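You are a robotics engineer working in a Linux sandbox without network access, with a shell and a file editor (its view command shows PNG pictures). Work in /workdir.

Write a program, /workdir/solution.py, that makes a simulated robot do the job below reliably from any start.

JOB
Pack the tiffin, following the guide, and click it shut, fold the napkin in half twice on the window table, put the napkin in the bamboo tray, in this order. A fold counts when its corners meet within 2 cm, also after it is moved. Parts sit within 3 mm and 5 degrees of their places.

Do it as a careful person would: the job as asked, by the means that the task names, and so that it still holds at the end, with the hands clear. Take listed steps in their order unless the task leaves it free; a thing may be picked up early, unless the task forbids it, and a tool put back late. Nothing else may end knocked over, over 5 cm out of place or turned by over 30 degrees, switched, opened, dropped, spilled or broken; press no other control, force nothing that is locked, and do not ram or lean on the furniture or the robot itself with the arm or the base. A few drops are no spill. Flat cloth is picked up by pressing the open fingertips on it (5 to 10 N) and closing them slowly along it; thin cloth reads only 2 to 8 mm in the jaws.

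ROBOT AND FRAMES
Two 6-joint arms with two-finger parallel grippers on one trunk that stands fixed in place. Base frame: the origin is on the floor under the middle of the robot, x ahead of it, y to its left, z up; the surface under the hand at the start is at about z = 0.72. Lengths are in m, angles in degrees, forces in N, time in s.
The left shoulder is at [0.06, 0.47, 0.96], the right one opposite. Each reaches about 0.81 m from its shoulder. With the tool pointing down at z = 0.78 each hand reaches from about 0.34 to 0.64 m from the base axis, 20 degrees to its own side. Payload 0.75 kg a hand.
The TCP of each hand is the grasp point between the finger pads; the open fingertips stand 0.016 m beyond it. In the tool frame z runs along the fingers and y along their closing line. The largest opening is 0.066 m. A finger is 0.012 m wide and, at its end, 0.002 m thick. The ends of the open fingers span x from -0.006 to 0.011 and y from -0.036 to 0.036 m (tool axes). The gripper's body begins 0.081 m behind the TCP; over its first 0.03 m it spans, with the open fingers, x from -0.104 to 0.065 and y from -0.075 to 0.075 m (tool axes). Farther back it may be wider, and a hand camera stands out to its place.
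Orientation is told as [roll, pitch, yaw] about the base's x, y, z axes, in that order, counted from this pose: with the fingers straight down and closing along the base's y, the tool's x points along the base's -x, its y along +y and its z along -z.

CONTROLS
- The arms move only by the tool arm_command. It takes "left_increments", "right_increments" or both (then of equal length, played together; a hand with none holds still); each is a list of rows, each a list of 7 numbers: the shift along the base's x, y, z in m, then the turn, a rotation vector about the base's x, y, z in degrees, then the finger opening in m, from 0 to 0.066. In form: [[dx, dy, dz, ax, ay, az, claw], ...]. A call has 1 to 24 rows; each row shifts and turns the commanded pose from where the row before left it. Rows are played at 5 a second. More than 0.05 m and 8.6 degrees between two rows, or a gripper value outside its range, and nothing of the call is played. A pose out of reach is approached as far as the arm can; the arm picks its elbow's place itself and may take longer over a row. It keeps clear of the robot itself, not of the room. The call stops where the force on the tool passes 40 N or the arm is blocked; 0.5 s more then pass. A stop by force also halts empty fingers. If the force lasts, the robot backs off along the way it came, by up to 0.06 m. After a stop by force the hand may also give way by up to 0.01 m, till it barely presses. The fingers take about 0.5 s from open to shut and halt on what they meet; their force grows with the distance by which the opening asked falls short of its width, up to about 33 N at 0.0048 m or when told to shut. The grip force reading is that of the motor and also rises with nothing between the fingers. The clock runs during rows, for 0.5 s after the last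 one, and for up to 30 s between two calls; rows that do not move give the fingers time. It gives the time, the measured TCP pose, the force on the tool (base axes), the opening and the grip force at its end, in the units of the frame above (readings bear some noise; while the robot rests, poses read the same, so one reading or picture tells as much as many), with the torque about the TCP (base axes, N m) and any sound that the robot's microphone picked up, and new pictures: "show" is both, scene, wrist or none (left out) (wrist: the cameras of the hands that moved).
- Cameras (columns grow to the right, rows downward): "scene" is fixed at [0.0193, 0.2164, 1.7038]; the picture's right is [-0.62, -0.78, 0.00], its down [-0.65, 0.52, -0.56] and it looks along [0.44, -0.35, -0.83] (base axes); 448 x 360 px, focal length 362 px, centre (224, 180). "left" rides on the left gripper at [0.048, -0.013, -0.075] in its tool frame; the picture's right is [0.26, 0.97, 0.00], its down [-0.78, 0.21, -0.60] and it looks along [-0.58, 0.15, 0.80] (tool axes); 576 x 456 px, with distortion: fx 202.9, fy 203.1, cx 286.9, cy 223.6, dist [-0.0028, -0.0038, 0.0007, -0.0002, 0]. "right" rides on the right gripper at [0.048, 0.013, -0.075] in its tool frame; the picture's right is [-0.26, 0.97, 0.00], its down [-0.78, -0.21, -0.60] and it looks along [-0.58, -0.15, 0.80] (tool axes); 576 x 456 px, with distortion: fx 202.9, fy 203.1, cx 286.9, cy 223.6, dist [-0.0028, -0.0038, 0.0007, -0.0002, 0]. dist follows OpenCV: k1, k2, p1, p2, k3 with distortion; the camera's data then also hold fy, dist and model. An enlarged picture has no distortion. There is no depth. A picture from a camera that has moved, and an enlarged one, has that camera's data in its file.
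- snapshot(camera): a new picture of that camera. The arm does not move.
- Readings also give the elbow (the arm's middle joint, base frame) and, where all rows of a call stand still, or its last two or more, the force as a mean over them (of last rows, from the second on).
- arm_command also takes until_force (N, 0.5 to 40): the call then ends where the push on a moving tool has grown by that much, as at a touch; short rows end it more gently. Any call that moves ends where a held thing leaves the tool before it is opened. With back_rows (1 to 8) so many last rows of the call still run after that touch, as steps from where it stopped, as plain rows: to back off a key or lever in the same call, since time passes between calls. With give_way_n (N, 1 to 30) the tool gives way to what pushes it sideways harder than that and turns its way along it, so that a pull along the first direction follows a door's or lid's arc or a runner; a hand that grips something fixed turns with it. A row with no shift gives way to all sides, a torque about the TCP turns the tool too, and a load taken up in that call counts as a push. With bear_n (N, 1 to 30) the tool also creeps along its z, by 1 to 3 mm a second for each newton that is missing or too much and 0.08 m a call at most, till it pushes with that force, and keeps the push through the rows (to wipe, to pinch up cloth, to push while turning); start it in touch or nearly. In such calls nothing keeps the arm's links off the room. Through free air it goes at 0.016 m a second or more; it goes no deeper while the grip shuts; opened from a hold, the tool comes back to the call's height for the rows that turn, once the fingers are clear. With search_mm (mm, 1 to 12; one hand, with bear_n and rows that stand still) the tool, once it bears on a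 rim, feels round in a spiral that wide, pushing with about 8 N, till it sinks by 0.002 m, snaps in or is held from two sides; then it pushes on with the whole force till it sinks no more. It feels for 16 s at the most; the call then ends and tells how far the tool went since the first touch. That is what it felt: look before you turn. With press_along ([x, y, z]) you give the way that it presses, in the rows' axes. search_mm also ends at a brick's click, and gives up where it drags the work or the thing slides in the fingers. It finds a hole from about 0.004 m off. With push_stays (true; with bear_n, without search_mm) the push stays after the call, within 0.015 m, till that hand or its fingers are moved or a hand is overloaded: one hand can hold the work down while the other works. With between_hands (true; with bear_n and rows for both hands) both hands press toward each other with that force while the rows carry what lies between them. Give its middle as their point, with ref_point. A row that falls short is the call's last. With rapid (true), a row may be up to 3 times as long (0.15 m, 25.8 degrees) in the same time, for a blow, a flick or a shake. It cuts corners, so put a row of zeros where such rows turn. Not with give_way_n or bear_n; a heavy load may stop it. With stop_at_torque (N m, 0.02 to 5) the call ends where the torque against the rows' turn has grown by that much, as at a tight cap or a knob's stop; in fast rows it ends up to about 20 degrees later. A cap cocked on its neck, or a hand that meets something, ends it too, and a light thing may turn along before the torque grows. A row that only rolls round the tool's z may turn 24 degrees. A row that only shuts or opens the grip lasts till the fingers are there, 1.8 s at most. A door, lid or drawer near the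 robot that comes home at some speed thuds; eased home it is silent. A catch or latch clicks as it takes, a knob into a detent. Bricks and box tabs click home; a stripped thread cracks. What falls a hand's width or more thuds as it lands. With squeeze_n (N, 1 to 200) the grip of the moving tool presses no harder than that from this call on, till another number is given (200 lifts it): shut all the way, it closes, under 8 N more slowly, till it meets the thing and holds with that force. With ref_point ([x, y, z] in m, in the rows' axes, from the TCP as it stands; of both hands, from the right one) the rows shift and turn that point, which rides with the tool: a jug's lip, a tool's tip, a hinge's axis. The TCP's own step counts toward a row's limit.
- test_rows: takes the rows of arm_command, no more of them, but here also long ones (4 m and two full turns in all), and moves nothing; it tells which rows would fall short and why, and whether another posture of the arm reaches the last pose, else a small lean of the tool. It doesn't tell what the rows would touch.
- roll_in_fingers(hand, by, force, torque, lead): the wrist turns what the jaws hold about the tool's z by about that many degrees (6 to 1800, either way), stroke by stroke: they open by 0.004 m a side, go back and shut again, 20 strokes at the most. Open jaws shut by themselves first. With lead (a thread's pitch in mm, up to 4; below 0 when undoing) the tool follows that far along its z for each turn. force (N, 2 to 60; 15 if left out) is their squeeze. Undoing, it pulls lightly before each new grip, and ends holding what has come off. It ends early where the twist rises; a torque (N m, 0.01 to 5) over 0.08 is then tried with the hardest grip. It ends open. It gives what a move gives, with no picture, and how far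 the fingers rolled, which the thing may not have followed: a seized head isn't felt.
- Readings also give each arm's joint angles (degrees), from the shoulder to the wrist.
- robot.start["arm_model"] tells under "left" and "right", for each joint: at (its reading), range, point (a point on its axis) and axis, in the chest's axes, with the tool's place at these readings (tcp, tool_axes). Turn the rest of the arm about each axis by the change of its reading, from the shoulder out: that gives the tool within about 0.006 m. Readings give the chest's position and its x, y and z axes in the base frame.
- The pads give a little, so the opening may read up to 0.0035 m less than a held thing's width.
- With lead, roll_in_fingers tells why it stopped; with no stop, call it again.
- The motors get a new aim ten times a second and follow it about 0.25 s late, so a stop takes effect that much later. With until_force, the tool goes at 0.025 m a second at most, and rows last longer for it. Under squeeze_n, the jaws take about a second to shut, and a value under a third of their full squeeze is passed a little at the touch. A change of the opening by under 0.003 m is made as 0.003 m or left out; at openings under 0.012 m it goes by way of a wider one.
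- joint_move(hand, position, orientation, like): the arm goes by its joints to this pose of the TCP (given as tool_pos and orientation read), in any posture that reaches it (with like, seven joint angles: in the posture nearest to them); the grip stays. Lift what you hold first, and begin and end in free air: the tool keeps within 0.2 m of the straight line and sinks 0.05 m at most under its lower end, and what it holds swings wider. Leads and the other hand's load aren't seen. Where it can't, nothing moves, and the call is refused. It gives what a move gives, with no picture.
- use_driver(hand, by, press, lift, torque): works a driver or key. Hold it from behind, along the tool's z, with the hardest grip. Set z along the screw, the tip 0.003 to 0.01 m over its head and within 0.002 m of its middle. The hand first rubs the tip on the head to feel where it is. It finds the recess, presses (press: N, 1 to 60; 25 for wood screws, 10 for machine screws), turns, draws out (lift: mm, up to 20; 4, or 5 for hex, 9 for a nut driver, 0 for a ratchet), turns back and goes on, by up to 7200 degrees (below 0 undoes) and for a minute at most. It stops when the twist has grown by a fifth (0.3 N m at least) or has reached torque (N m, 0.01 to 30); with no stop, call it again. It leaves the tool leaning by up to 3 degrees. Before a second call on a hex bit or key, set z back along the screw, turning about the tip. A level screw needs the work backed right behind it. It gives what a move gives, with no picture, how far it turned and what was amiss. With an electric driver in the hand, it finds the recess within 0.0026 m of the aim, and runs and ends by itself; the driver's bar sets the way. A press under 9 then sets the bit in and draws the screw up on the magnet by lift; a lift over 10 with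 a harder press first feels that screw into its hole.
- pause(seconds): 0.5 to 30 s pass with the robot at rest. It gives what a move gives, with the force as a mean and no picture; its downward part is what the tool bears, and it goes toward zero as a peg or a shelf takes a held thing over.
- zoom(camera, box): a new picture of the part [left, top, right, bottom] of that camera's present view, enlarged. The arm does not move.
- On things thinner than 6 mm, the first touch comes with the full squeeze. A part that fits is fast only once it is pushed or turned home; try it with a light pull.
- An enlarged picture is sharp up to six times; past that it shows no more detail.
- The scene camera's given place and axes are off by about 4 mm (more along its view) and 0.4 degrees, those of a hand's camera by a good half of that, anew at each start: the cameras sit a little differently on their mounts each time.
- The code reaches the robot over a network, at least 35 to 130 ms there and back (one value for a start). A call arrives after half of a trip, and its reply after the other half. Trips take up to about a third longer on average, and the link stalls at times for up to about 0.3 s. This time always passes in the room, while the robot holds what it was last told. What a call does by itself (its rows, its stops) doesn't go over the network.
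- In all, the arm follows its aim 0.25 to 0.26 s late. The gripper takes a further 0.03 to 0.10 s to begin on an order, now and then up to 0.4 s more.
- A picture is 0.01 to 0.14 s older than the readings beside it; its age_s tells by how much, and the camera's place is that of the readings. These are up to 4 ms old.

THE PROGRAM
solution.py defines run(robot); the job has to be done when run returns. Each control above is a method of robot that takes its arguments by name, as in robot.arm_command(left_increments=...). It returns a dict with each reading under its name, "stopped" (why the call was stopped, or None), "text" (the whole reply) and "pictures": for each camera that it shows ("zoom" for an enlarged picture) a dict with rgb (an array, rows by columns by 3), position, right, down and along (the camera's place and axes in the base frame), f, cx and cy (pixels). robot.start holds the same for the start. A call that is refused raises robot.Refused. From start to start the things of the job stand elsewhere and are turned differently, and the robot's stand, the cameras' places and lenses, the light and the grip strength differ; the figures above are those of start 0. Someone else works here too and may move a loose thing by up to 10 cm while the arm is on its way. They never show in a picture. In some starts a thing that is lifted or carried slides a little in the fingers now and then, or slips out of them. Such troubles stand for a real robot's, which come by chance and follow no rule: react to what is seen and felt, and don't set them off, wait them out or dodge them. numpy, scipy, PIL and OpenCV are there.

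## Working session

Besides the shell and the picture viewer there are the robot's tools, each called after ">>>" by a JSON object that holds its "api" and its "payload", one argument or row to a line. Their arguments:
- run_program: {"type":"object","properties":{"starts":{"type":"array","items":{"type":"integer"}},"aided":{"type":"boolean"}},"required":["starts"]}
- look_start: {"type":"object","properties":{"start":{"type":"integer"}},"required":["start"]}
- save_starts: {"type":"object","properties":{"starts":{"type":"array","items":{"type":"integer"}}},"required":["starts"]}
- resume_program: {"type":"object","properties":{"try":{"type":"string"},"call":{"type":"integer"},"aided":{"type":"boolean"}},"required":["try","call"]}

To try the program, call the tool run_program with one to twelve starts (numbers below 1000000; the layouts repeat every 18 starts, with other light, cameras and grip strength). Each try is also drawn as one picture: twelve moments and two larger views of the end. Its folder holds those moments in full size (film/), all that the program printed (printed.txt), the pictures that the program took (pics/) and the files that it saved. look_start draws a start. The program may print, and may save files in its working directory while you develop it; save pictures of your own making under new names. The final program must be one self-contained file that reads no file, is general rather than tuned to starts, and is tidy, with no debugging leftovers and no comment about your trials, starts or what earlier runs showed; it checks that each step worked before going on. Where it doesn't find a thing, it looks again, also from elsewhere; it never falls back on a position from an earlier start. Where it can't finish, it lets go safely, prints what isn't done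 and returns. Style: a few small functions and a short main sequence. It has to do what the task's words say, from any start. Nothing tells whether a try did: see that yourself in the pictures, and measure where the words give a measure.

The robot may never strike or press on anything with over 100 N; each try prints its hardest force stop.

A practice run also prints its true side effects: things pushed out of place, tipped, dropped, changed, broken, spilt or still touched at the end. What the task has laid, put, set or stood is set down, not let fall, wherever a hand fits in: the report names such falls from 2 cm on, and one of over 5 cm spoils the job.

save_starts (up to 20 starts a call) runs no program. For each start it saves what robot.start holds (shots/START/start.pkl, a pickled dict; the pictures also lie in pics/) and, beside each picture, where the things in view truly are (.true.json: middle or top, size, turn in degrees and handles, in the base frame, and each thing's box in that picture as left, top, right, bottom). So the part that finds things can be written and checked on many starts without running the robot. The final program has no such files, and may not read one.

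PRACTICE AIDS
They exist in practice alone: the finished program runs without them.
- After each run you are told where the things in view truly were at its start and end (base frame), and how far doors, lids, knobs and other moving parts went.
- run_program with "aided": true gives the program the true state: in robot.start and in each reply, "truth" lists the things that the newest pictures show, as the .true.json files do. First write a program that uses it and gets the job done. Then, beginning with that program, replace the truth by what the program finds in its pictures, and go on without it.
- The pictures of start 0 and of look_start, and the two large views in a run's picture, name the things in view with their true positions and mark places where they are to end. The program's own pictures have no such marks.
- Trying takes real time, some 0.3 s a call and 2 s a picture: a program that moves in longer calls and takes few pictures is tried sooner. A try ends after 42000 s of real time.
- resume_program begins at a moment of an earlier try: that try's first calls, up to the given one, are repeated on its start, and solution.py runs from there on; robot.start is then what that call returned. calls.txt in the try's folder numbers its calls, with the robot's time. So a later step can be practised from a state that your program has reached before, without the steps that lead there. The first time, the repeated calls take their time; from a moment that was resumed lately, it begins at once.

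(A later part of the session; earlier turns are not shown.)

View /workdir/runs/111_start28/m.png

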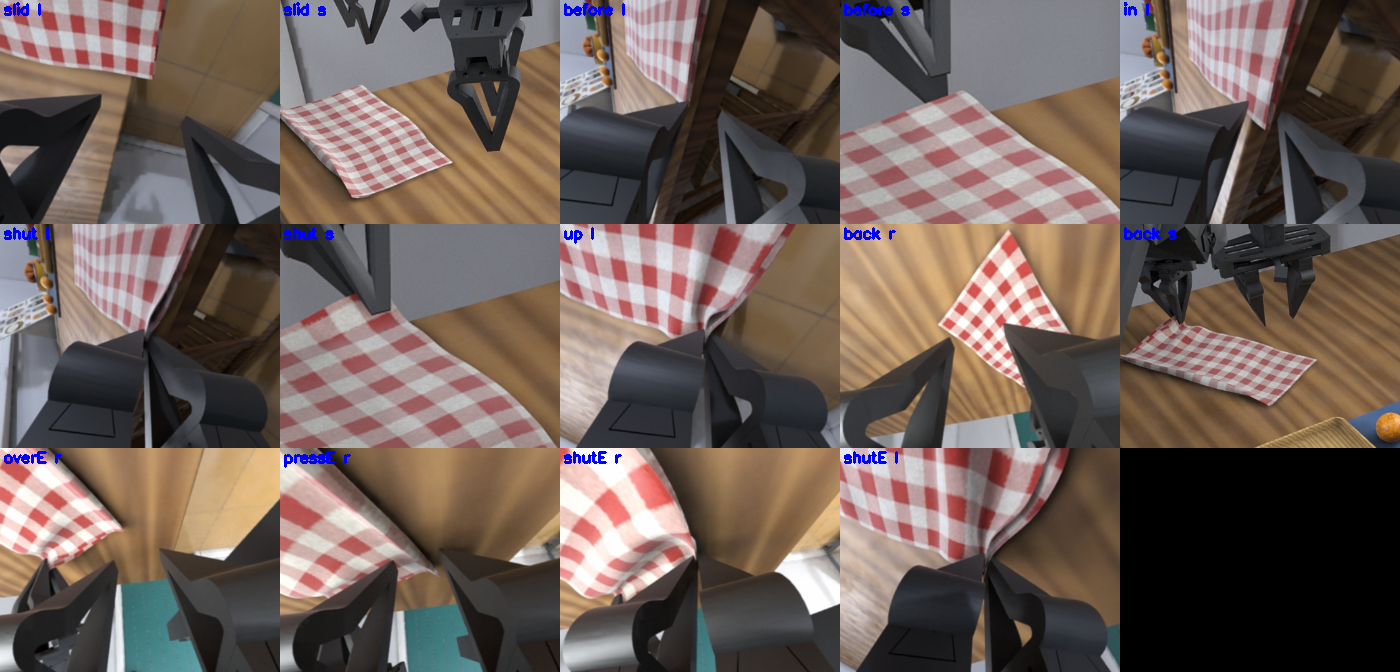

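View /workdir/runs/110_start28/m.png

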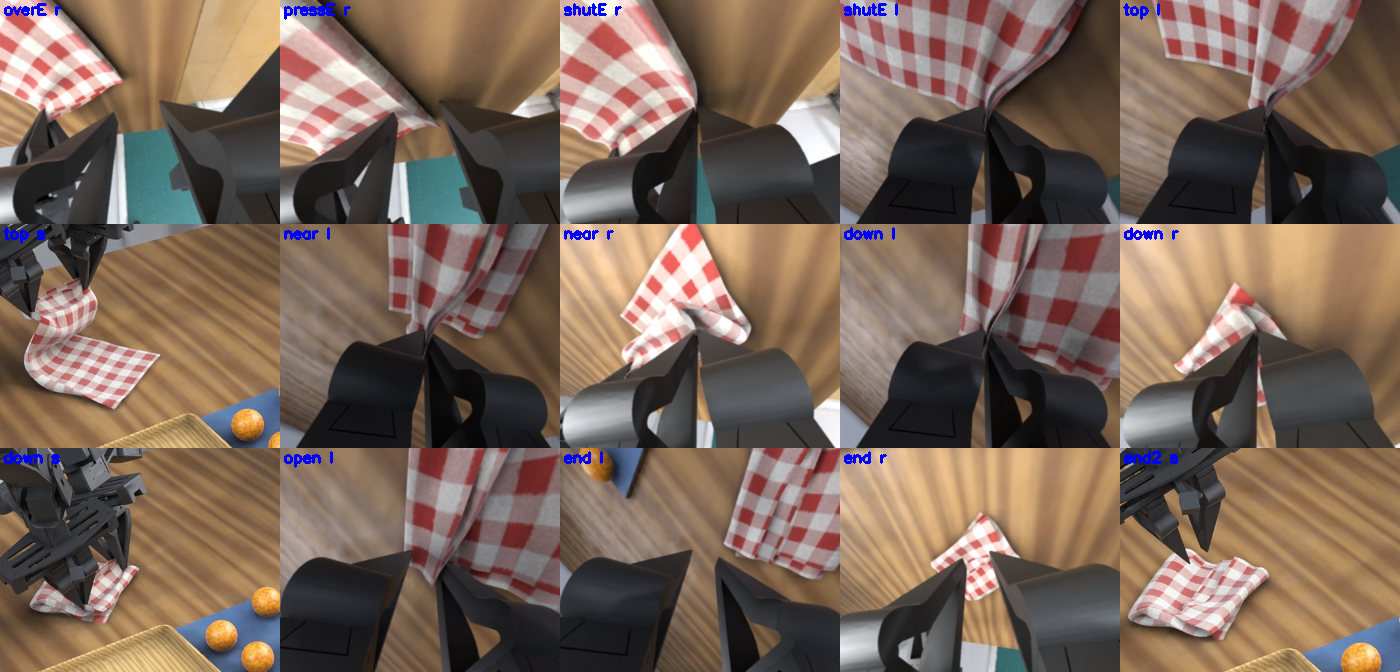

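```bash
cd /workdir; cat runs/110_start28/printed.txt; cat runs/111_start28/calls.txt | sed -n 125,165p | cut -c1-160
```

```text
{'RES': 1} res c0 [408,174,753] [1,-1,-2] c1 [521,-25,721] [5,-3,0] L [396,172,730] w 1.8 39.6 
axis -60.665003677619154
overE c0 [411,175,756] [1,-1,-2] c1 [521,-26,721] [4,-3,0] L [401,172,733] w 1.8 33.6 
pressE c0 [411,175,757] [1,0,-2] c1 [520,-27,721] [4,-3,0] L [401,172,733] w 1.8 33.4 
shutE c0 [412,175,758] [1,0,-2] c1 [510,-28,721] [3,-4,0] L [401,172,733] w 1.8 1.8 
top c0 [469,71,816] [1,-1,-3] c1 [512,-27,721] [4,-2,0] L [456,74,793] w 1.8 1.8 
near c0 [492,15,792] [1,-1,-3] c1 [512,-27,721] [4,-2,1] L [481,15,770] w 1.8 1.8 
down c0 [499,-19,746] [1,-1,-1] c1 [509,-24,720] [4,-1,1] L [490,-23,726] w 1.8 1.8 
open c0 [508,-5,745] [-4,-2,1] c1 [515,-10,720] [4,-1,1] L [500,-16,728] w 20.1 19.5 
end c0 [497,9,729] [9,-18,10] c1 [523,-20,721] [4,-2,1] L [511,-35,803] w 20.4 19.5 MAX 43
end2 c0 [497,9,729] [9,-18,10] c1 [523,-20,721] [4,-2,1] L [336,298,971] w 20.4 19.5 MAX 43
125 210.5 s arm_command
126 211.4 s arm_command
127 212.2 s arm_command
128 213.0 s arm_command
129 213.9 s arm_command
130 214.7 s arm_command
131 215.5 s arm_command
132 216.3 s arm_command
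133 217.2 s arm_command
134 218.4 s arm_command
135 218.5 s snapshot
136 218.7 s zoom
137 219.6 s arm_command
138 221.8 s arm_command
139 222.0 s snapshot
140 223.3 s arm_command
141 224.1 s arm_command
142 225.0 s arm_command
143 225.8 s arm_command
144 228.3 s arm_command
145 229.5 s arm_command
146 229.7 s snapshot
147 232.2 s arm_command
148 233.0 s arm_command
149 233.8 s arm_command
150 234.7 s arm_command
151 235.5 s arm_command
152 236.3 s arm_command
153 237.2 s arm_command
154 237.3 s snapshot
155 237.4 s snapshot
156 241.5 s arm_command
```

```bash
cd /workdir
cat > feas.py <<'E'
import pickle,numpy as np,runpy
from scipy.spatial import cKDTree
G=runpy.run_path('lib.py'); globals().update({k:v for k,v in G.items() if not k.startswith('__')})
def bx(x,y,z): return np.stack(np.meshgrid(*[np.linspace(a,b,int(abs(b-a)/.008)+2) for a,b in (x,y,z)]),-1).reshape(-1,3)
HAND=np.vstack([bx((.03,.065),(-.035,.035),(-.06,-.11)),bx((-.03,.03),(-.075,.075),(-.07,-.11)),bx((-.035,.035),(-.035,.035),(-.11,-.22)),bx((-.104,0),(-.03,.03),(-.081,-.11)),bx((-.16,0),(-.03,.03),(-.12,-.16)),bx((-.02,.025),(-.03,.03),(-.03,-.07))])
class Rb: start=pickle.load(open('shots/10/start.pkl','rb'))
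L,R=Arm(Rb,'left'),Arm(Rb,'right'); D=np.radians
def pts(p): return p[0]+HAND@p[1].T
def rep(pl,pr):
    a,b=pts(pl),pts(pr); g=cKDTree(a).query(b[::2],distance_upper_bound=.08)[0].min(); P=np.vstack([a,b])
    o='gap %3.0f trunk %3.0f tab %3.0f'%(min(g,.099)*1e3,(np.r_[1,P[P[:,2]<.9,0]].min()-.18)*1e3,(P[:,2].min()-.72)*1e3)
    for A,p in ((L,pl),(R,pr)):
        q=A.posture(*p,margin=.05); o+=' %s:%s'%(A.side[0],'--' if q is None else 'el%.0f q6 %.0f'%(np.degrees(q[2]),np.degrees(q[5])))
    return o
if __name__=='__main__':
  for ad in (-60,-45,-30):
    a=D(ad); u,v=-heading(a),heading(a+np.pi/2)
    for Exy in ((.30,.10),(.32,.08),(.33,.04)):
      E=at(Exy,.72); C=E+.13*v
      for ry,lr,ll in ((0,.3,.3),(0,.45,.3),(0,.45,.1),(1,.15,.2),(1,.3,.1)):
        pl=tip_pose(C-.014*v-.02*u+.008*UP,hand_pose(a+np.pi/2,ll,a-np.pi/2)); pr=tip_pose(E+.012*v-.014*u,hand_pose(a+np.pi/2+ry*np.pi,lr,a+np.pi/2))
        s=-.165*u; far=E-.26*u
        print(ad,Exy,'farE',far[:2].round(2),ry,lr,ll,rep(pl,pr),'|',rep((pl[0]+s,pl[1]),(pr[0]+s,pr[1])))
E
./build.sh >/dev/null; python3 feas.py
```

```text
-60 (0.3, 0.1) farE [ 0.43 -0.13] 0 0.3 0.3 gap   3 trunk  37 tab  38 l:el78 q6 56 r:el49 q6 45 | gap   3 trunk 120 tab  38 l:-- r:el84 q6 33
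-60 (0.3, 0.1) farE [ 0.43 -0.13] 0 0.45 0.3 gap  23 trunk  16 tab  32 l:el78 q6 56 r:el60 q6 56 | gap  23 trunk  98 tab  32 l:-- r:el92 q6 50
-60 (0.3, 0.1) farE [ 0.43 -0.13] 0 0.45 0.1 gap   2 trunk  16 tab  32 l:el84 q6 66 r:el60 q6 56 | gap   2 trunk  98 tab  32 l:-- r:el92 q6 50
-60 (0.3, 0.1) farE [ 0.43 -0.13] 1 0.15 0.2 gap  13 trunk -41 tab  42 l:el81 q6 61 r:-- | gap  13 trunk  42 tab  42 l:-- r:el77 q6 -154
-60 (0.3, 0.1) farE [ 0.43 -0.13] 1 0.3 0.1 gap  15 trunk -58 tab  37 l:el84 q6 66 r:el52 q6 -134 | gap  15 trunk  24 tab  37 l:-- r:el87 q6 -146
-60 (0.32, 0.08) farE [ 0.45 -0.15] 0 0.3 0.3 gap   3 trunk  57 tab  38 l:el68 q6 58 r:el55 q6 43 | gap   3 trunk 140 tab  38 l:-- r:el85 q6 29
-60 (0.32, 0.08) farE [ 0.45 -0.15] 0 0.45 0.3 gap  23 trunk  36 tab  32 l:el68 q6 58 r:el66 q6 55 | gap  23 trunk 118 tab  32 l:-- r:el94 q6 45
-60 (0.32, 0.08) farE [ 0.45 -0.15] 0 0.45 0.1 gap   2 trunk  36 tab  32 l:el74 q6 67 r:el66 q6 55 | gap   2 trunk 118 tab  32 l:-- r:el94 q6 45
-60 (0.32, 0.08) farE [ 0.45 -0.15] 1 0.15 0.2 gap  13 trunk -21 tab  42 l:el71 q6 62 r:el44 q6 -143 | gap  13 trunk  62 tab  42 l:-- r:el78 q6 -158
-60 (0.32, 0.08) farE [ 0.45 -0.15] 1 0.3 0.1 gap  15 trunk -38 tab  37 l:el74 q6 67 r:el58 q6 -136 | gap  15 trunk  44 tab  37 l:-- r:el88 q6 -150
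-60 (0.33, 0.04) farE [ 0.46 -0.19] 0 0.3 0.3 gap   3 trunk  67 tab  38 l:el53 q6 63 r:el69 q6 42 | gap   3 trunk 150 tab  38 l:-- r:el92 q6 24
-60 (0.33, 0.04) farE [ 0.46 -0.19] 0 0.45 0.3 gap  23 trunk  46 tab  32 l:el53 q6 63 r:el78 q6 56 | gap  23 trunk 128 tab  32 l:-- r:el100 q6 42
-60 (0.33, 0.04) farE [ 0.46 -0.19] 0 0.45 0.1 gap   2 trunk  46 tab  32 l:el60 q6 70 r:el78 q6 56 | gap   2 trunk 128 tab  32 l:-- r:el100 q6 42
-60 (0.33, 0.04) farE [ 0.46 -0.19] 1 0.15 0.2 gap  13 trunk -11 tab  42 l:el57 q6 66 r:el61 q6 -145 | gap  13 trunk  72 tab  42 l:-- r:el86 q6 -162
-60 (0.33, 0.04) farE [ 0.46 -0.19] 1 0.3 0.1 gap  15 trunk -28 tab  37 l:el60 q6 70 r:el72 q6 -137 | gap  15 trunk  54 tab  37 l:-- r:el94 q6 -155
-45 (0.3, 0.1) farE [ 0.48 -0.08] 0 0.3 0.3 gap   3 trunk  41 tab  38 l:el92 q6 64 r:el51 q6 27 | gap   3 trunk 158 tab  38 l:-- r:el70 q6 8
-45 (0.3, 0.1) farE [ 0.48 -0.08] 0 0.45 0.3 gap  23 trunk  29 tab  32 l:el92 q6 64 r:el64 q6 36 | gap  23 trunk 145 tab  32 l:-- r:el80 q6 12
-45 (0.3, 0.1) farE [ 0.48 -0.08] 0 0.45 0.1 gap   2 trunk  29 tab  32 l:el94 q6 78 r:el64 q6 36 | gap   2 trunk 145 tab  32 l:-- r:el80 q6 12
-45 (0.3, 0.1) farE [ 0.48 -0.08] 1 0.15 0.2 gap  13 trunk -16 tab  42 l:el93 q6 71 r:-- | gap  13 trunk 101 tab  42 l:-- r:--
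-45 (0.3, 0.1) farE [ 0.48 -0.08] 1 0.3 0.1 gap  15 trunk -30 tab  37 l:el94 q6 78 r:el55 q6 -152 | gap  15 trunk  86 tab  37 l:-- r:el73 q6 -172
-45 (0.32, 0.08) farE [ 0.5 -0.1] 0 0.3 0.3 gap   3 trunk  61 tab  38 l:el84 q6 67 r:el56 q6 24 | gap   3 trunk 178 tab  38 l:-- r:el71 q6 4
-45 (0.32, 0.08) farE [ 0.5 -0.1] 0 0.45 0.3 gap  23 trunk  49 tab  32 l:el84 q6 67 r:el68 q6 33 | gap  23 trunk 165 tab  32 l:-- r:el81 q6 6
-45 (0.32, 0.08) farE [ 0.5 -0.1] 0 0.45 0.1 gap   2 trunk  49 tab  32 l:el86 q6 79 r:el68 q6 33 | gap   2 trunk 165 tab  32 l:-- r:el81 q6 6
-45 (0.32, 0.08) farE [ 0.5 -0.1] 1 0.15 0.2 gap  13 trunk   4 tab  42 l:el85 q6 73 r:el44 q6 -160 | gap  13 trunk 121 tab  42 l:-- r:--
-45 (0.32, 0.08) farE [ 0.5 -0.1] 1 0.3 0.1 gap  15 trunk -10 tab  37 l:el86 q6 79 r:el60 q6 -155 | gap  15 trunk 106 tab  37 l:-- r:--
-45 (0.33, 0.04) farE [ 0.51 -0.14] 0 0.3 0.3 gap   3 trunk  71 tab  38 l:el73 q6 72 r:el70 q6 22 | gap   3 trunk 188 tab  38 l:-- r:el78 q6 -1
-45 (0.33, 0.04) farE [ 0.51 -0.14] 0 0.45 0.3 gap  23 trunk  59 tab  32 l:el73 q6 72 r:el80 q6 32 | gap  23 trunk 175 tab  32 l:-- r:el88 q6 -2
-45 (0.33, 0.04) farE [ 0.51 -0.14] 0 0.45 0.1 gap   2 trunk  59 tab  32 l:el74 q6 83 r:el80 q6 32 | gap   2 trunk 175 tab  32 l:-- r:el88 q6 -2
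-45 (0.33, 0.04) farE [ 0.51 -0.14] 1 0.15 0.2 gap  13 trunk  14 tab  42 l:el74 q6 77 r:el61 q6 -162 | gap  13 trunk 131 tab  42 l:-- r:--
-45 (0.33, 0.04) farE [ 0.51 -0.14] 1 0.3 0.1 gap  15 trunk  -0 tab  37 l:el74 q6 83 r:el73 q6 -157 | gap  15 trunk 116 tab  37 l:-- r:--
-30 (0.3, 0.1) farE [ 0.53 -0.03] 0 0.3 0.3 gap   3 trunk  42 tab  38 l:el105 q6 72 r:el51 q6 8 | gap   3 trunk 185 tab  38 l:el46 q6 85 r:el47 q6 -12
-30 (0.3, 0.1) farE [ 0.53 -0.03] 0 0.45 0.3 gap  23 trunk  34 tab  32 l:el105 q6 72 r:el65 q6 11 | gap  23 trunk 177 tab  32 l:el46 q6 85 r:el62 q6 -17
-30 (0.3, 0.1) farE [ 0.53 -0.03] 0 0.45 0.1 gap   2 trunk  34 tab  32 l:el104 q6 91 r:el65 q6 11 | gap   2 trunk 177 tab  32 l:el44 q6 94 r:el62 q6 -17
-30 (0.3, 0.1) farE [ 0.53 -0.03] 1 0.15 0.2 gap  13 trunk  18 tab  42 l:el105 q6 81 r:-- | gap  13 trunk 161 tab  42 l:el45 q6 90 r:--
-30 (0.3, 0.1) farE [ 0.53 -0.03] 1 0.3 0.1 gap  15 trunk   8 tab  37 l:el104 q6 91 r:el55 q6 -172 | gap  15 trunk 151 tab  37 l:el44 q6 94 r:el52 q6 167
-30 (0.32, 0.08) farE [ 0.55 -0.05] 0 0.3 0.3 gap   3 trunk  62 tab  38 l:el98 q6 75 r:el56 q6 4 | gap   3 trunk 205 tab  38 l:-- r:el48 q6 -16
-30 (0.32, 0.08) farE [ 0.55 -0.05] 0 0.45 0.3 gap  23 trunk  54 tab  32 l:el98 q6 75 r:el69 q6 6 | gap  23 trunk 197 tab  32 l:-- r:el63 q6 -21
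-30 (0.32, 0.08) farE [ 0.55 -0.05] 0 0.45 0.1 gap   2 trunk  54 tab  32 l:el97 q6 93 r:el69 q6 6 | gap   2 trunk 197 tab  32 l:-- r:el63 q6 -21
-30 (0.32, 0.08) farE [ 0.55 -0.05] 1 0.15 0.2 gap  13 trunk  38 tab  42 l:el97 q6 84 r:-- | gap  13 trunk 181 tab  42 l:-- r:--
-30 (0.32, 0.08) farE [ 0.55 -0.05] 1 0.3 0.1 gap  15 trunk  28 tab  37 l:el97 q6 93 r:-- | gap  15 trunk 171 tab  37 l:-- r:el53 q6 164
-30 (0.33, 0.04) farE [ 0.56 -0.09] 0 0.3 0.3 gap   3 trunk  72 tab  38 l:el89 q6 81 r:el69 q6 1 | gap   3 trunk 215 tab  38 l:-- r:el60 q6 -21
-30 (0.33, 0.04) farE [ 0.56 -0.09] 0 0.45 0.3 gap  23 trunk  64 tab  32 l:el89 q6 81 r:el80 q6 2 | gap  23 trunk 207 tab  32 l:-- r:el71 q6 -29
-30 (0.33, 0.04) farE [ 0.56 -0.09] 0 0.45 0.1 gap   2 trunk  64 tab  32 l:el87 q6 97 r:el80 q6 2 | gap   2 trunk 207 tab  32 l:-- r:el71 q6 -29
-30 (0.33, 0.04) farE [ 0.56 -0.09] 1 0.15 0.2 gap  13 trunk  48 tab  42 l:el88 q6 89 r:-- | gap  13 trunk 191 tab  42 l:-- r:el48 q6 163
-30 (0.33, 0.04) farE [ 0.56 -0.09] 1 0.3 0.1 gap  15 trunk  38 tab  37 l:el87 q6 97 r:-- | gap  15 trunk 181 tab  37 l:-- r:el63 q6 159
```

```bash
cd /workdir; ls runs/111_start28/film runs/110_start28/film; cat runs/110_start28/calls.txt | tail -30 | cut -c1-60
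```

```text
runs/110_start28/film:
00_135s.png
01_142s.png
02_150s.png
03_175s.png
04_184s.png
05_195s.png
06_205s.png
07_217s.png
08_229s.png
09_247s.png
10_262s.png
11_262s.png

runs/111_start28/film:
00_135s.png
01_142s.png
02_150s.png
03_161s.png
04_169s.png
05_170s.png
06_191s.png
07_203s.png
08_214s.png
09_226s.png
10_242s.png
11_242s.png
149 237.4 s arm_command
150 238.7 s arm_command
151 239.6 s arm_command
152 240.4 s arm_command
153 241.2 s arm_command
154 242.1 s arm_command
155 242.9 s arm_command
156 243.7 s arm_command
157 243.9 s snapshot
158 244.0 s snapshot
159 247.2 s arm_command
160 247.3 s snapshot
161 247.4 s snapshot
162 247.6 s zoom
163 249.4 s arm_command
164 249.6 s snapshot
165 249.7 s snapshot
166 251.7 s arm_command
167 252.6 s arm_command
168 253.4 s arm_command
169 253.6 s snapshot
170 253.7 s snapshot
171 253.9 s zoom
172 255.4 s arm_command
173 255.5 s snapshot
174 258.4 s arm_command
175 258.5 s snapshot
176 258.7 s snapshot
177 262.2 s arm_command
178 262.3 s zoom
```

```bash
cd /workdir; cp t52.py t53.py; python3 - <<'E'
s=open('t53.py').read()
i=s.index("        Ee=at(t+(.26-RINS)"); j=s.index("    except Trouble")
s=s[:i]+'''        rotL=lambda f=0:leaning(f,a)@hand_pose(a+np.pi/2,LA,a-np.pi/2); rotR=hand_pose(a+np.pi/2,LR,a+np.pi/2)
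        inner=at(t+(.26-RINS)*u3-SPAN2*v3,TABLE_Z); R.opening=W0; L.move(*tip_pose(at(L.tip,.73),rotL()),step=.01)
        pos,rot=tip_pose(inner+W0/2*u3,rotR)
        R.move(*R.reaching(pos+rot@TIP+.06*UP-.03*v3,rot)); see('overE','r'); press_on({R:(pos,rot)}); see('pressE','r')
        play({R:[[*-.002*u3,0,0,0,w] for w in np.arange(W0-.004,.0105,-.004)]+[[*-.002*u3,0,0,0,0]]*2+[[0]*7]*2},**PRESS); R.opening=0; lift_off([R],.01); see('shutE','rl')
        l0,r0=L.tip,R.tip
        def go(steps,goal):
            sweep({L:[L.reaching(at(l0+(goal+STUB*u3-.014*v3-l0)*k,TABLE_Z+z),rotL(),a) for k,z in steps],
                   R:[R.reaching(at(r0+(goal+(RINS+RBACK)*u3-SPAN2*v3-r0)*k,TABLE_Z+z+.004),rotR) for k,z in steps]},.015)
        go(((0,.04),(0,.09),(0,HI)),t); see('top','s',.15); fake[0]=DRY and fake[0]+.08*u3; t=cs()[[1,2]].mean(0); go(((.2,HI-.01),(.45,.09),(.75,.055)),t); see('near','lrs',.12); t=cs()[[1,2]].mean(0)
        go(((.95,.025),(1,ZL)),t)
        go(((1,ZL),),cs()[[1,2]].mean(0))
        see('down','lrs',.12); L.opening=R.opening=.012; play({A:[[0]*6+[.012]]*2 for A in (L,R)}); see('open','lr')
        sweep({A:[A.reaching(A.tip-(w+e)*u3+z*UP,A.rot,a) for w,z in ((.018,0),(.025,.03),(.025,.07))] for A,e in ((L,0),(R,.012))},.01); see('end','lr'); R.move(*R.reaching(R.tip+.05*UP-.05*v3,R.rot)); park(L); park(R); see('end2','s',.12)
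'''+s[j:]
s=s.replace("S,OVER,EL,STOP,RYAW,RINS,AXIS,W0,OUT,RT,RBACK,LL,RES,STUB,SPAN2,HI,LA=28,.018,1.0,9,-2.8,.012,-60,.034,.005,-.35,0,0,0,.012,.124,.12,.15","S,OVER,EL,STOP,RINS,AXIS,W0,RBACK,RES,STUB,SPAN2,HI,LA,LR,ZL=28,.018,1.0,9,.031,-60,.034,-.004,0,.012,.118,.12,.3,.45,.011")
open('t53.py','w').write(s)
E
cat t_common.py t_naph.py t53.py > t.py; ./build.sh t.py; echo "[{'RES':1}]" > var.txt; echo 0 > k.txt; DRY=1 python3 dry.py 28 data/s108_28.pkl
```

```text
{'RES': 1} res l [396,174,728] q[ 37  33 110  15  26  63] l14 r [450,-40,830] q[ 47  54  45   3  78 -40] l2
axis -59.99876375827738
  [near! call 6 hands 33 trunk -6 table 48]
overE l [396,174,730] q[32 43 89 21 59 58] l17 r [276,114,780] q[ 75  54  59 -20  50  59] l25
  [near! call 7 hands 43 trunk -15 table 48]
pressE l [396,174,730] q[32 43 89 21 59 58] l17 r [300,121,726] q[ 73  63  51 -20  48  57] l25
shutE l [396,174,730] q[32 43 89 21 59 58] l17 r [308,111,740] q[ 72  59  55 -19  48  57] l25
top l [396,174,840] q[32 31 87 19 73 62] l17 r [308,113,855] q[ 72  49  52 -16  59  51] l26
near l [451,79,775] q[37 58 49 18 82 70] l17 r [356,38,790] q[ 64  43  78 -19  38  51] l26
down l [469,47,731] q[37 64 47 23 71 65] l19 r [371,8,736] q[ 61  46  83 -23  30  54] l25
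open l [469,47,731] q[37 64 47 23 71 65] l19 r [371,8,736] q[ 61  46  83 -23  30  54] l25
end l [482,26,801] q[37 58 46 26 72 65] l23 r [389,-23,807] q[ 57  35  89 -17  33  44] l25
end2 l [330,300,950] q[ 30  -5 114   2  73  65] l0 r [330,-300,951] q[ 31  -5 114   3  70  62] l0
dry ok 45.6 22
```

```bash
cd /workdir; sed -i 's/pos+rot@TIP+.06\*UP-.03\*v3/pos+rot@TIP+.06*UP-.02*u3/; s/R.tip+.05\*UP-.05\*v3/R.tip+.05*UP-.03*v3/' t53.py; cat t_common.py t_naph.py t53.py > t.py; ./build.sh t.py; DRY=1 python3 dry.py 28 data/s108_28.pkl | grep -E "near!|dry|TROU"
```

```text
  [near! call 11 hands 26 trunk 7 table 37]
dry ok 45.2 22
```

>>> {"api": "resume_program", "payload": {
  "try": "111_start28",
  "call": 135,
  "aided": true
}}

```text
start 28: the program ran to its end; ended at 263 s after 42 calls; force stops 0; side effects: none; picture: runs/112_start28/film.png
truly, at the start (base frame, m): yellow rice tin middle [0.535, -0.452, 0.752], turned -88.0 degrees; roti roll middle [0.299, -0.459, 0.739], turned 2.0 degrees; roti roll middle [0.359, -0.457, 0.739], turned 2.0 degrees; roti roll middle [0.406, -0.439, 0.739], turned 9.0 degrees; laddoo sweet middle [0.5, -0.243, 0.747], turned -88.0 degrees; laddoo sweet middle [0.512, -0.302, 0.747], turned 120.0 degrees; laddoo sweet middle [0.584, -0.214, 0.747], turned -130.0 degrees; laddoo sweet middle [0.574, -0.297, 0.747], turned 79.0 degrees; red tiffin tin middle [0.343, -0.595, 0.752], turned -88.0 degrees; green tiffin tin middle [0.432, -0.718, 0.755], turned -88.0 degrees; tiffin lid middle [0.529, -0.603, 0.744], turned -88.0 degrees; napkin middle [0.437, 0.136, 0.72], its own corners [[0.295, 0.264, 0.721], [0.307, 0.004, 0.721], [0.57, 0.013, 0.721], [0.558, 0.272, 0.722]], 100% lying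 open; tray top [0.367, -0.284, 0.733], turned -88.0 degrees; blue board middle [0.44, -0.48, 0.724], turned -88.0 degrees; bamboo tray middle [0.367, -0.284, 0.739], turned -88.0 degrees
truly, at the end (base frame, m): yellow rice tin middle [0.535, -0.452, 0.752], turned -88.0 degrees; roti roll middle [0.299, -0.459, 0.739], turned 2.0 degrees; roti roll middle [0.359, -0.457, 0.739], turned 2.0 degrees; roti roll middle [0.406, -0.439, 0.739], turned 9.0 degrees; laddoo sweet middle [0.5, -0.243, 0.747], turned -88.0 degrees; laddoo sweet middle [0.512, -0.302, 0.747], turned 120.0 degrees; laddoo sweet middle [0.584, -0.214, 0.747], turned -130.0 degrees; laddoo sweet middle [0.574, -0.297, 0.747], turned 79.0 degrees; red tiffin tin middle [0.343, -0.595, 0.752], turned -88.0 degrees; green tiffin tin middle [0.432, -0.718, 0.755], turned -88.0 degrees; tiffin lid middle [0.529, -0.603, 0.744], turned -88.0 degrees; napkin middle [0.396, 0.042, 0.726], its own corners [[0.476, 0.024, 0.748], [0.474, 0.039, 0.721], [0.477, 0.039, 0.722], [0.479, 0.005, 0.728]], 26% lying open; tray top [0.367, -0.284, 0.733], turned -88.0 degrees; bamboo tray middle [0.367, -0.284, 0.739], turned -88.0 degrees; blue board middle [0.44, -0.48, 0.724], turned -88.0 degrees
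{'RES': 1} res c0 [404,177,751] [2,0,-2] c1 [523,-22,721] [4,-2,1] L [394,176,733] w 1.8 39.6 
axis -59.90442289348807
overE c0 [415,173,753] [1,0,-3] c1 [523,-21,721] [4,-2,1] L [398,173,738] w 1.8 33.6 
pressE c0 [415,172,753] [2,1,-3] c1 [521,-21,721] [3,-3,1] L [398,173,738] w 1.8 33.7 
shutE c0 [414,172,753] [2,0,-3] c1 [513,-20,721] [3,-2,1] L [398,173,738] w 1.8 1.8 
top c0 [413,167,852] [2,0,-3] c1 [487,25,721] [4,-1,1] L [396,168,836] w 1.8 1.8 
near c0 [467,56,794] [1,0,-3] c1 [486,30,721] [3,-1,1] L [451,58,779] w 1.8 1.8 
down c0 [480,31,747] [2,0,-2] c1 [486,30,721] [3,0,1] L [467,29,733] w 1.8 1.8 
open c0 [483,30,748] [-3,-4,-2] c1 [486,29,721] [3,0,1] L [475,37,732] w 11.8 11.8 
end c0 [487,14,748] [3,-19,-20] c1 [486,29,721] [3,0,1] L [485,10,795] w 11.8 11.8 MAX 35
end2 c0 [487,14,748] [3,-19,-20] c1 [486,29,721] [3,0,1] L [333,294,969] w 11.8 11.8 MAX 35
```

View /workdir/runs/112_start28/m.png

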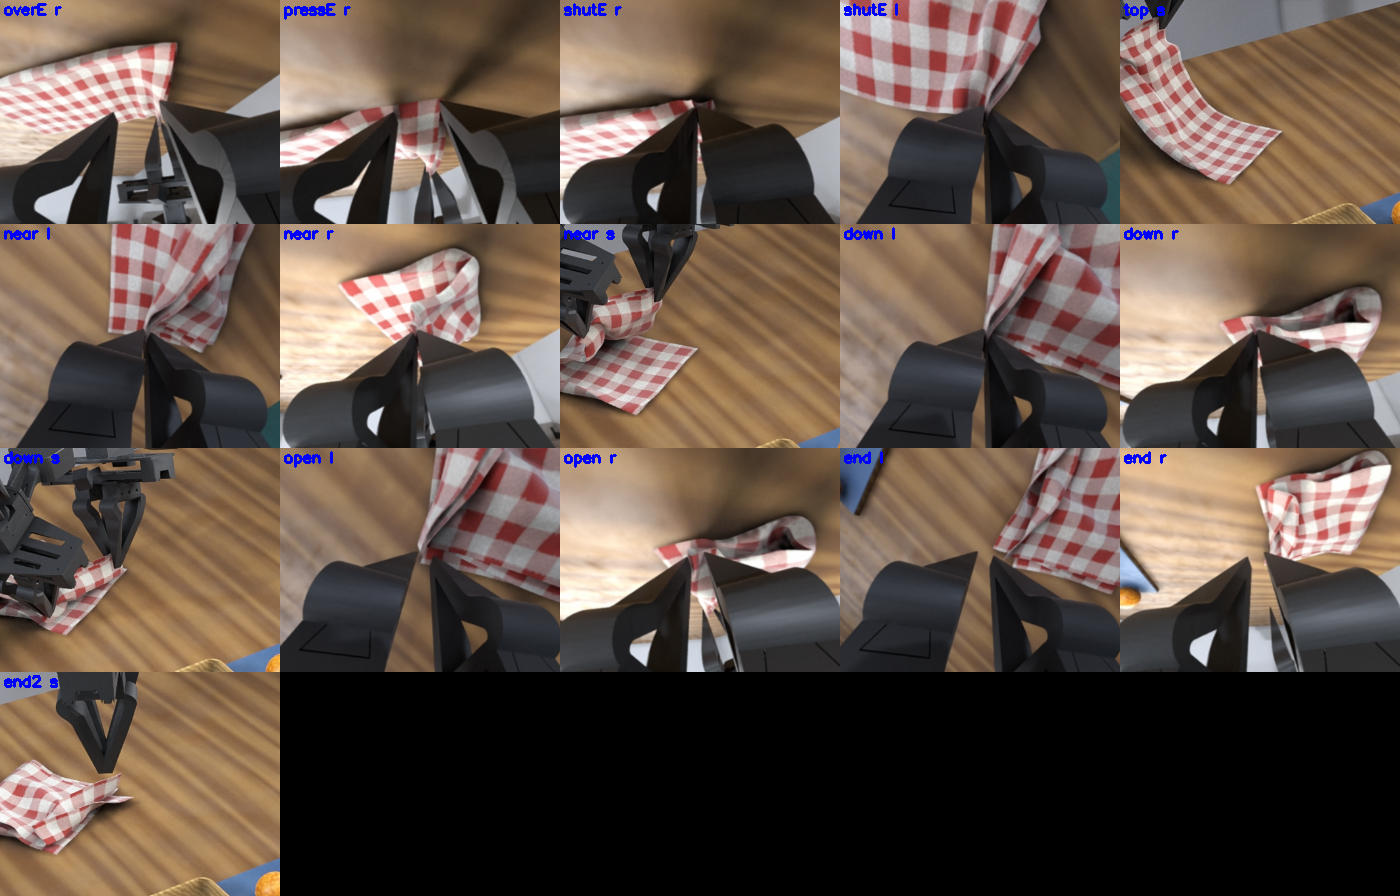

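```bash
cd /workdir; python3 cm.py 112_start28
cat > t54.py <<'E'
VAR=eval(open('/workdir/var.txt').read())
WIPE,BACKL,BACKR,WIDE,TILT,BEAR=0,.012,.012,.05,.06,4
def run(robot):
    k=int(open('/workdir/k.txt').read()); DRY or open('/workdir/k.txt','w').write(str(k+1)); V=VAR[int(os.environ.get('K',k))%len(VAR)]; print(V,end=' '); globals().update(V)
    d=Dev(robot,'/workdir/data/s108_28.pkl'); L,R=d.L,d.R; napkin_hooks(d); d.stage=2; hook(d); globals().update(DEBUG=lambda *a:None)
    m=lambda x:str((np.array(x)*1e3).round().astype(int).tolist()).replace(' ',''); ims=[]
    a=D(-59.9); u3,v3=-heading(a),heading(a+np.pi/2); B=np.array([-u3,v3,UP])
    if DRY: R.move(*R.reaching(P(.38,0,.94),hand_pose(.5))); L.move(*L.reaching(P(.467,.029,.733),hand_pose(a+np.pi/2,.3,a-np.pi/2),a)); R.move(*R.reaching(P(.36,-.01,.736),hand_pose(a+np.pi/2,.45,a+np.pi/2)))
    def cs(): return np.array([mine(d,c) for c in corners(d)])
    def see(tag,cams='l',half=.1):
        if DRY: return print(tag,*['%s %s q%s l%d'%(A.side[0],m(A.tip),np.degrees(A.q).round().astype(int),np.degrees(np.arccos(-A.rot[2,2]))) for A in (L,R)])
        for c in cams:
            im=d.scene(P(.42,.04,.73),half)['pictures']['zoom']['rgb'] if c=='s' else d.look(R if c=='r' else L,tag).rgb[20:360,75:500]
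            if c=='x': continue
            im=cv2.resize(im[...,::-1].clip(0,255).astype(np.uint8),(280,224)); cv2.putText(im,tag+' '+c,(3,14),0,.5,(255,0,0),2); ims.append(im)
        ims and cv2.imwrite('m.png',np.vstack([np.hstack((ims+[ims[0]*0]*5)[5*i:5*i+5]) for i in range((len(ims)+4)//5)]))
        c=cs(); t=c[[1,2]].mean(0); print(tag,'t',m(t),'c0',m(B@(c[0]-t)),'c3',m(B@(c[3]-t)),'c21',m(B@(c[2]-c[1])),'L',m(B@(L.tip-t)),'R',m(B@(R.tip-t)),'MAX %d'%(1e3*max(np.linalg.norm(a-b) for a in c for b in c)))
    try:
        base={L:L.tip,R:R.tip}; L.opening=R.opening=.012; play({A:[[0]*6+[.012]]*2 for A in (L,R)})
        sweep({A:[A.reaching(A.tip-w*u3+z*UP,A.rot,a) for w,z in ((WIPE,0),(WIPE+.008,.03),(WIPE+.008,.05))] for A in (L,R)},.01); see('up','lrs')
        R.move(*R.reaching(R.tip+.08*UP-.06*v3,R.rot))
        L.opening=.012; pose=L.reaching(at(base[L]+(BACKL+.006)*u3,TABLE_Z),hand_pose(a+np.pi/2,TILT,a),a); print('lean',np.degrees(np.arccos(-pose[1][2,2])))
        def smooth(A,pose):
            for h in (.04,.02): settle({A:(pose[0]+h*UP,pose[1])},h/10)
            play({A:[[0]*6+[.012]]*9},**dict(PRESS,bear_n=BEAR)); see('pin',A.side[0])
            play({A:[[*-.003*u3,0,0,0,w] for w in np.arange(.018,WIDE,.006)]},**dict(PRESS,bear_n=BEAR)); A.opening=WIDE; see('swept',A.side[0])
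            lift_off([A],.016); A.move(*A.reaching(A.tip+.04*UP,A.rot)); see('off',A.side[0])
        smooth(L,pose); park(L); L.opening=OPEN; R.opening=.012
        pose=R.reaching(at(base[R]+(BACKR+.006)*u3+.006*v3,TABLE_Z),leaning(TILT,a)@hand_pose(a+np.pi/2,.2,a+np.pi/2),a+np.pi/2); smooth(R,pose); park(R); see('end','s')
    except Trouble as e: print('TROUBLE',e)
    finally: d.save()
E
cat t_common.py t_naph.py t54.py > t.py; ./build.sh t.py; echo "[{}]" > var.txt; DRY=1 python3 dry.py 28 data/s108_28.pkl
```

```text
112_start28 139lres 147roverE 154rpressE 155rshutE 157lshutE 160lnear 161rnear 165ldown 166rdown 169lopen 170ropen 172lend 173rend
{} up l [471,22,783] q[39 60 46 24 72 66] l21 r [364,-17,786] q[ 60  36  91 -21  31  51] l25
lean 3.437746770784916
pin l [458,45,740] q[45 59 51  3 68 81] l3 r [312,-47,866] q[ 65  20 102 -20  38  53] l25
swept l [464,31,736] q[45 65 41  3 73 82] l3 r [312,-47,866] q[ 65  20 102 -20  38  53] l25
off l [467,28,808] q[45 57 43  3 76 82] l5 r [312,-47,866] q[ 65  20 102 -20  38  53] l25
pin l [332,299,959] q[ 30  -5 113   2  74  66] l0 r [356,9,740] q[61 52 68 -8 52 39] l11
swept l [332,299,959] q[ 30  -5 113   2  74  66] l0 r [365,-8,731] q[59 51 71 -8 50 38] l11
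off l [332,299,959] q[ 30  -5 113   2  74  66] l0 r [368,-4,800] q[59 45 69 -7 58 36] l11
end l [332,299,959] q[ 30  -5 113   2  74  66] l0 r [332,-296,963] q[ 32  -5 112   3  71  63] l1
dry ok 40.99999999999999 24
```

>>> {"api": "resume_program", "payload": {
  "try": "112_start28",
  "call": 167,
  "aided": true
}}

```text
start 28: the program ran to its end; ended at 293 s after 41 calls; force stops 0; side effects: none; picture: runs/113_start28/film.png
truly, at the start (base frame, m): yellow rice tin middle [0.535, -0.452, 0.752], turned -88.0 degrees; roti roll middle [0.299, -0.459, 0.739], turned 2.0 degrees; roti roll middle [0.359, -0.457, 0.739], turned 2.0 degrees; roti roll middle [0.406, -0.439, 0.739], turned 9.0 degrees; laddoo sweet middle [0.5, -0.243, 0.747], turned -88.0 degrees; laddoo sweet middle [0.512, -0.302, 0.747], turned 120.0 degrees; laddoo sweet middle [0.584, -0.214, 0.747], turned -130.0 degrees; laddoo sweet middle [0.574, -0.297, 0.747], turned 79.0 degrees; red tiffin tin middle [0.343, -0.595, 0.752], turned -88.0 degrees; green tiffin tin middle [0.432, -0.718, 0.755], turned -88.0 degrees; tiffin lid middle [0.529, -0.603, 0.744], turned -88.0 degrees; napkin middle [0.437, 0.136, 0.72], its own corners [[0.295, 0.264, 0.721], [0.307, 0.004, 0.721], [0.57, 0.013, 0.721], [0.558, 0.272, 0.722]], 100% lying open; tray top [0.367, -0.284, 0.733], turned -88.0 degrees; blue board middle [0.44, -0.48, 0.724], turned -88.0 degrees; bamboo tray middle [0.367, -0.284, 0.739], turned -88.0 degrees
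truly, at the end (base frame, m): yellow rice tin middle [0.535, -0.452, 0.752], turned -88.0 degrees; roti roll middle [0.299, -0.459, 0.739], turned 2.0 degrees; roti roll middle [0.359, -0.457, 0.739], turned 2.0 degrees; roti roll middle [0.406, -0.439, 0.739], turned 9.0 degrees; laddoo sweet middle [0.5, -0.243, 0.747], turned -88.0 degrees; laddoo sweet middle [0.512, -0.302, 0.747], turned 120.0 degrees; laddoo sweet middle [0.584, -0.214, 0.747], turned -130.0 degrees; laddoo sweet middle [0.574, -0.297, 0.747], turned 79.0 degrees; red tiffin tin middle [0.343, -0.595, 0.752], turned -88.0 degrees; green tiffin tin middle [0.432, -0.718, 0.755], turned -88.0 degrees; tiffin lid middle [0.529, -0.603, 0.744], turned -88.0 degrees; napkin middle [0.399, 0.039, 0.725], its own corners [[0.491, 0.009, 0.721], [0.475, 0.032, 0.721], [0.479, 0.031, 0.722], [0.482, 0.001, 0.721]], 28% lying open; tray top [0.367, -0.284, 0.733], turned -88.0 degrees; bamboo tray middle [0.367, -0.284, 0.739], turned -88.0 degrees; blue board middle [0.44, -0.48, 0.724], turned -88.0 degrees
{} up t [487,29,722] c0 [5,-7,28] c3 [18,-14,22] c21 [2,3,1] L [-9,-9,45] R [-20,-124,51] MAX 32
lean 3.437746770784916
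pin t [487,29,722] c0 [8,-8,28] c3 [18,-14,22] c21 [2,3,1] L [-25,-15,6] R [-27,-181,136] MAX 32
swept t [492,24,722] c0 [26,-6,-1] c3 [30,-14,-1] c21 [2,3,1] L [-12,-14,4] R [-34,-183,136] MAX 33
off t [492,24,722] c0 [26,-6,-1] c3 [30,-14,-1] c21 [2,3,1] L [-16,-15,51] R [-34,-183,136] MAX 33
pin t [489,22,722] c0 [25,-3,-1] c3 [30,-11,-1] c21 [2,3,1] L [-314,1,242] R [-51,-113,4] MAX 32
swept t [487,19,722] c0 [25,-1,-1] c3 [28,-13,-1] c21 [3,3,1] L [-315,4,242] R [-44,-107,4] MAX 31
off t [488,21,722] c0 [26,0,-1] c3 [29,-12,-1] c21 [3,3,1] L [-314,2,242] R [-43,-108,73] MAX 31
end t [488,21,722] c0 [26,0,-1] c3 [29,-12,-1] c21 [3,3,1] L [-314,2,242] R [190,-292,253] MAX 31
```

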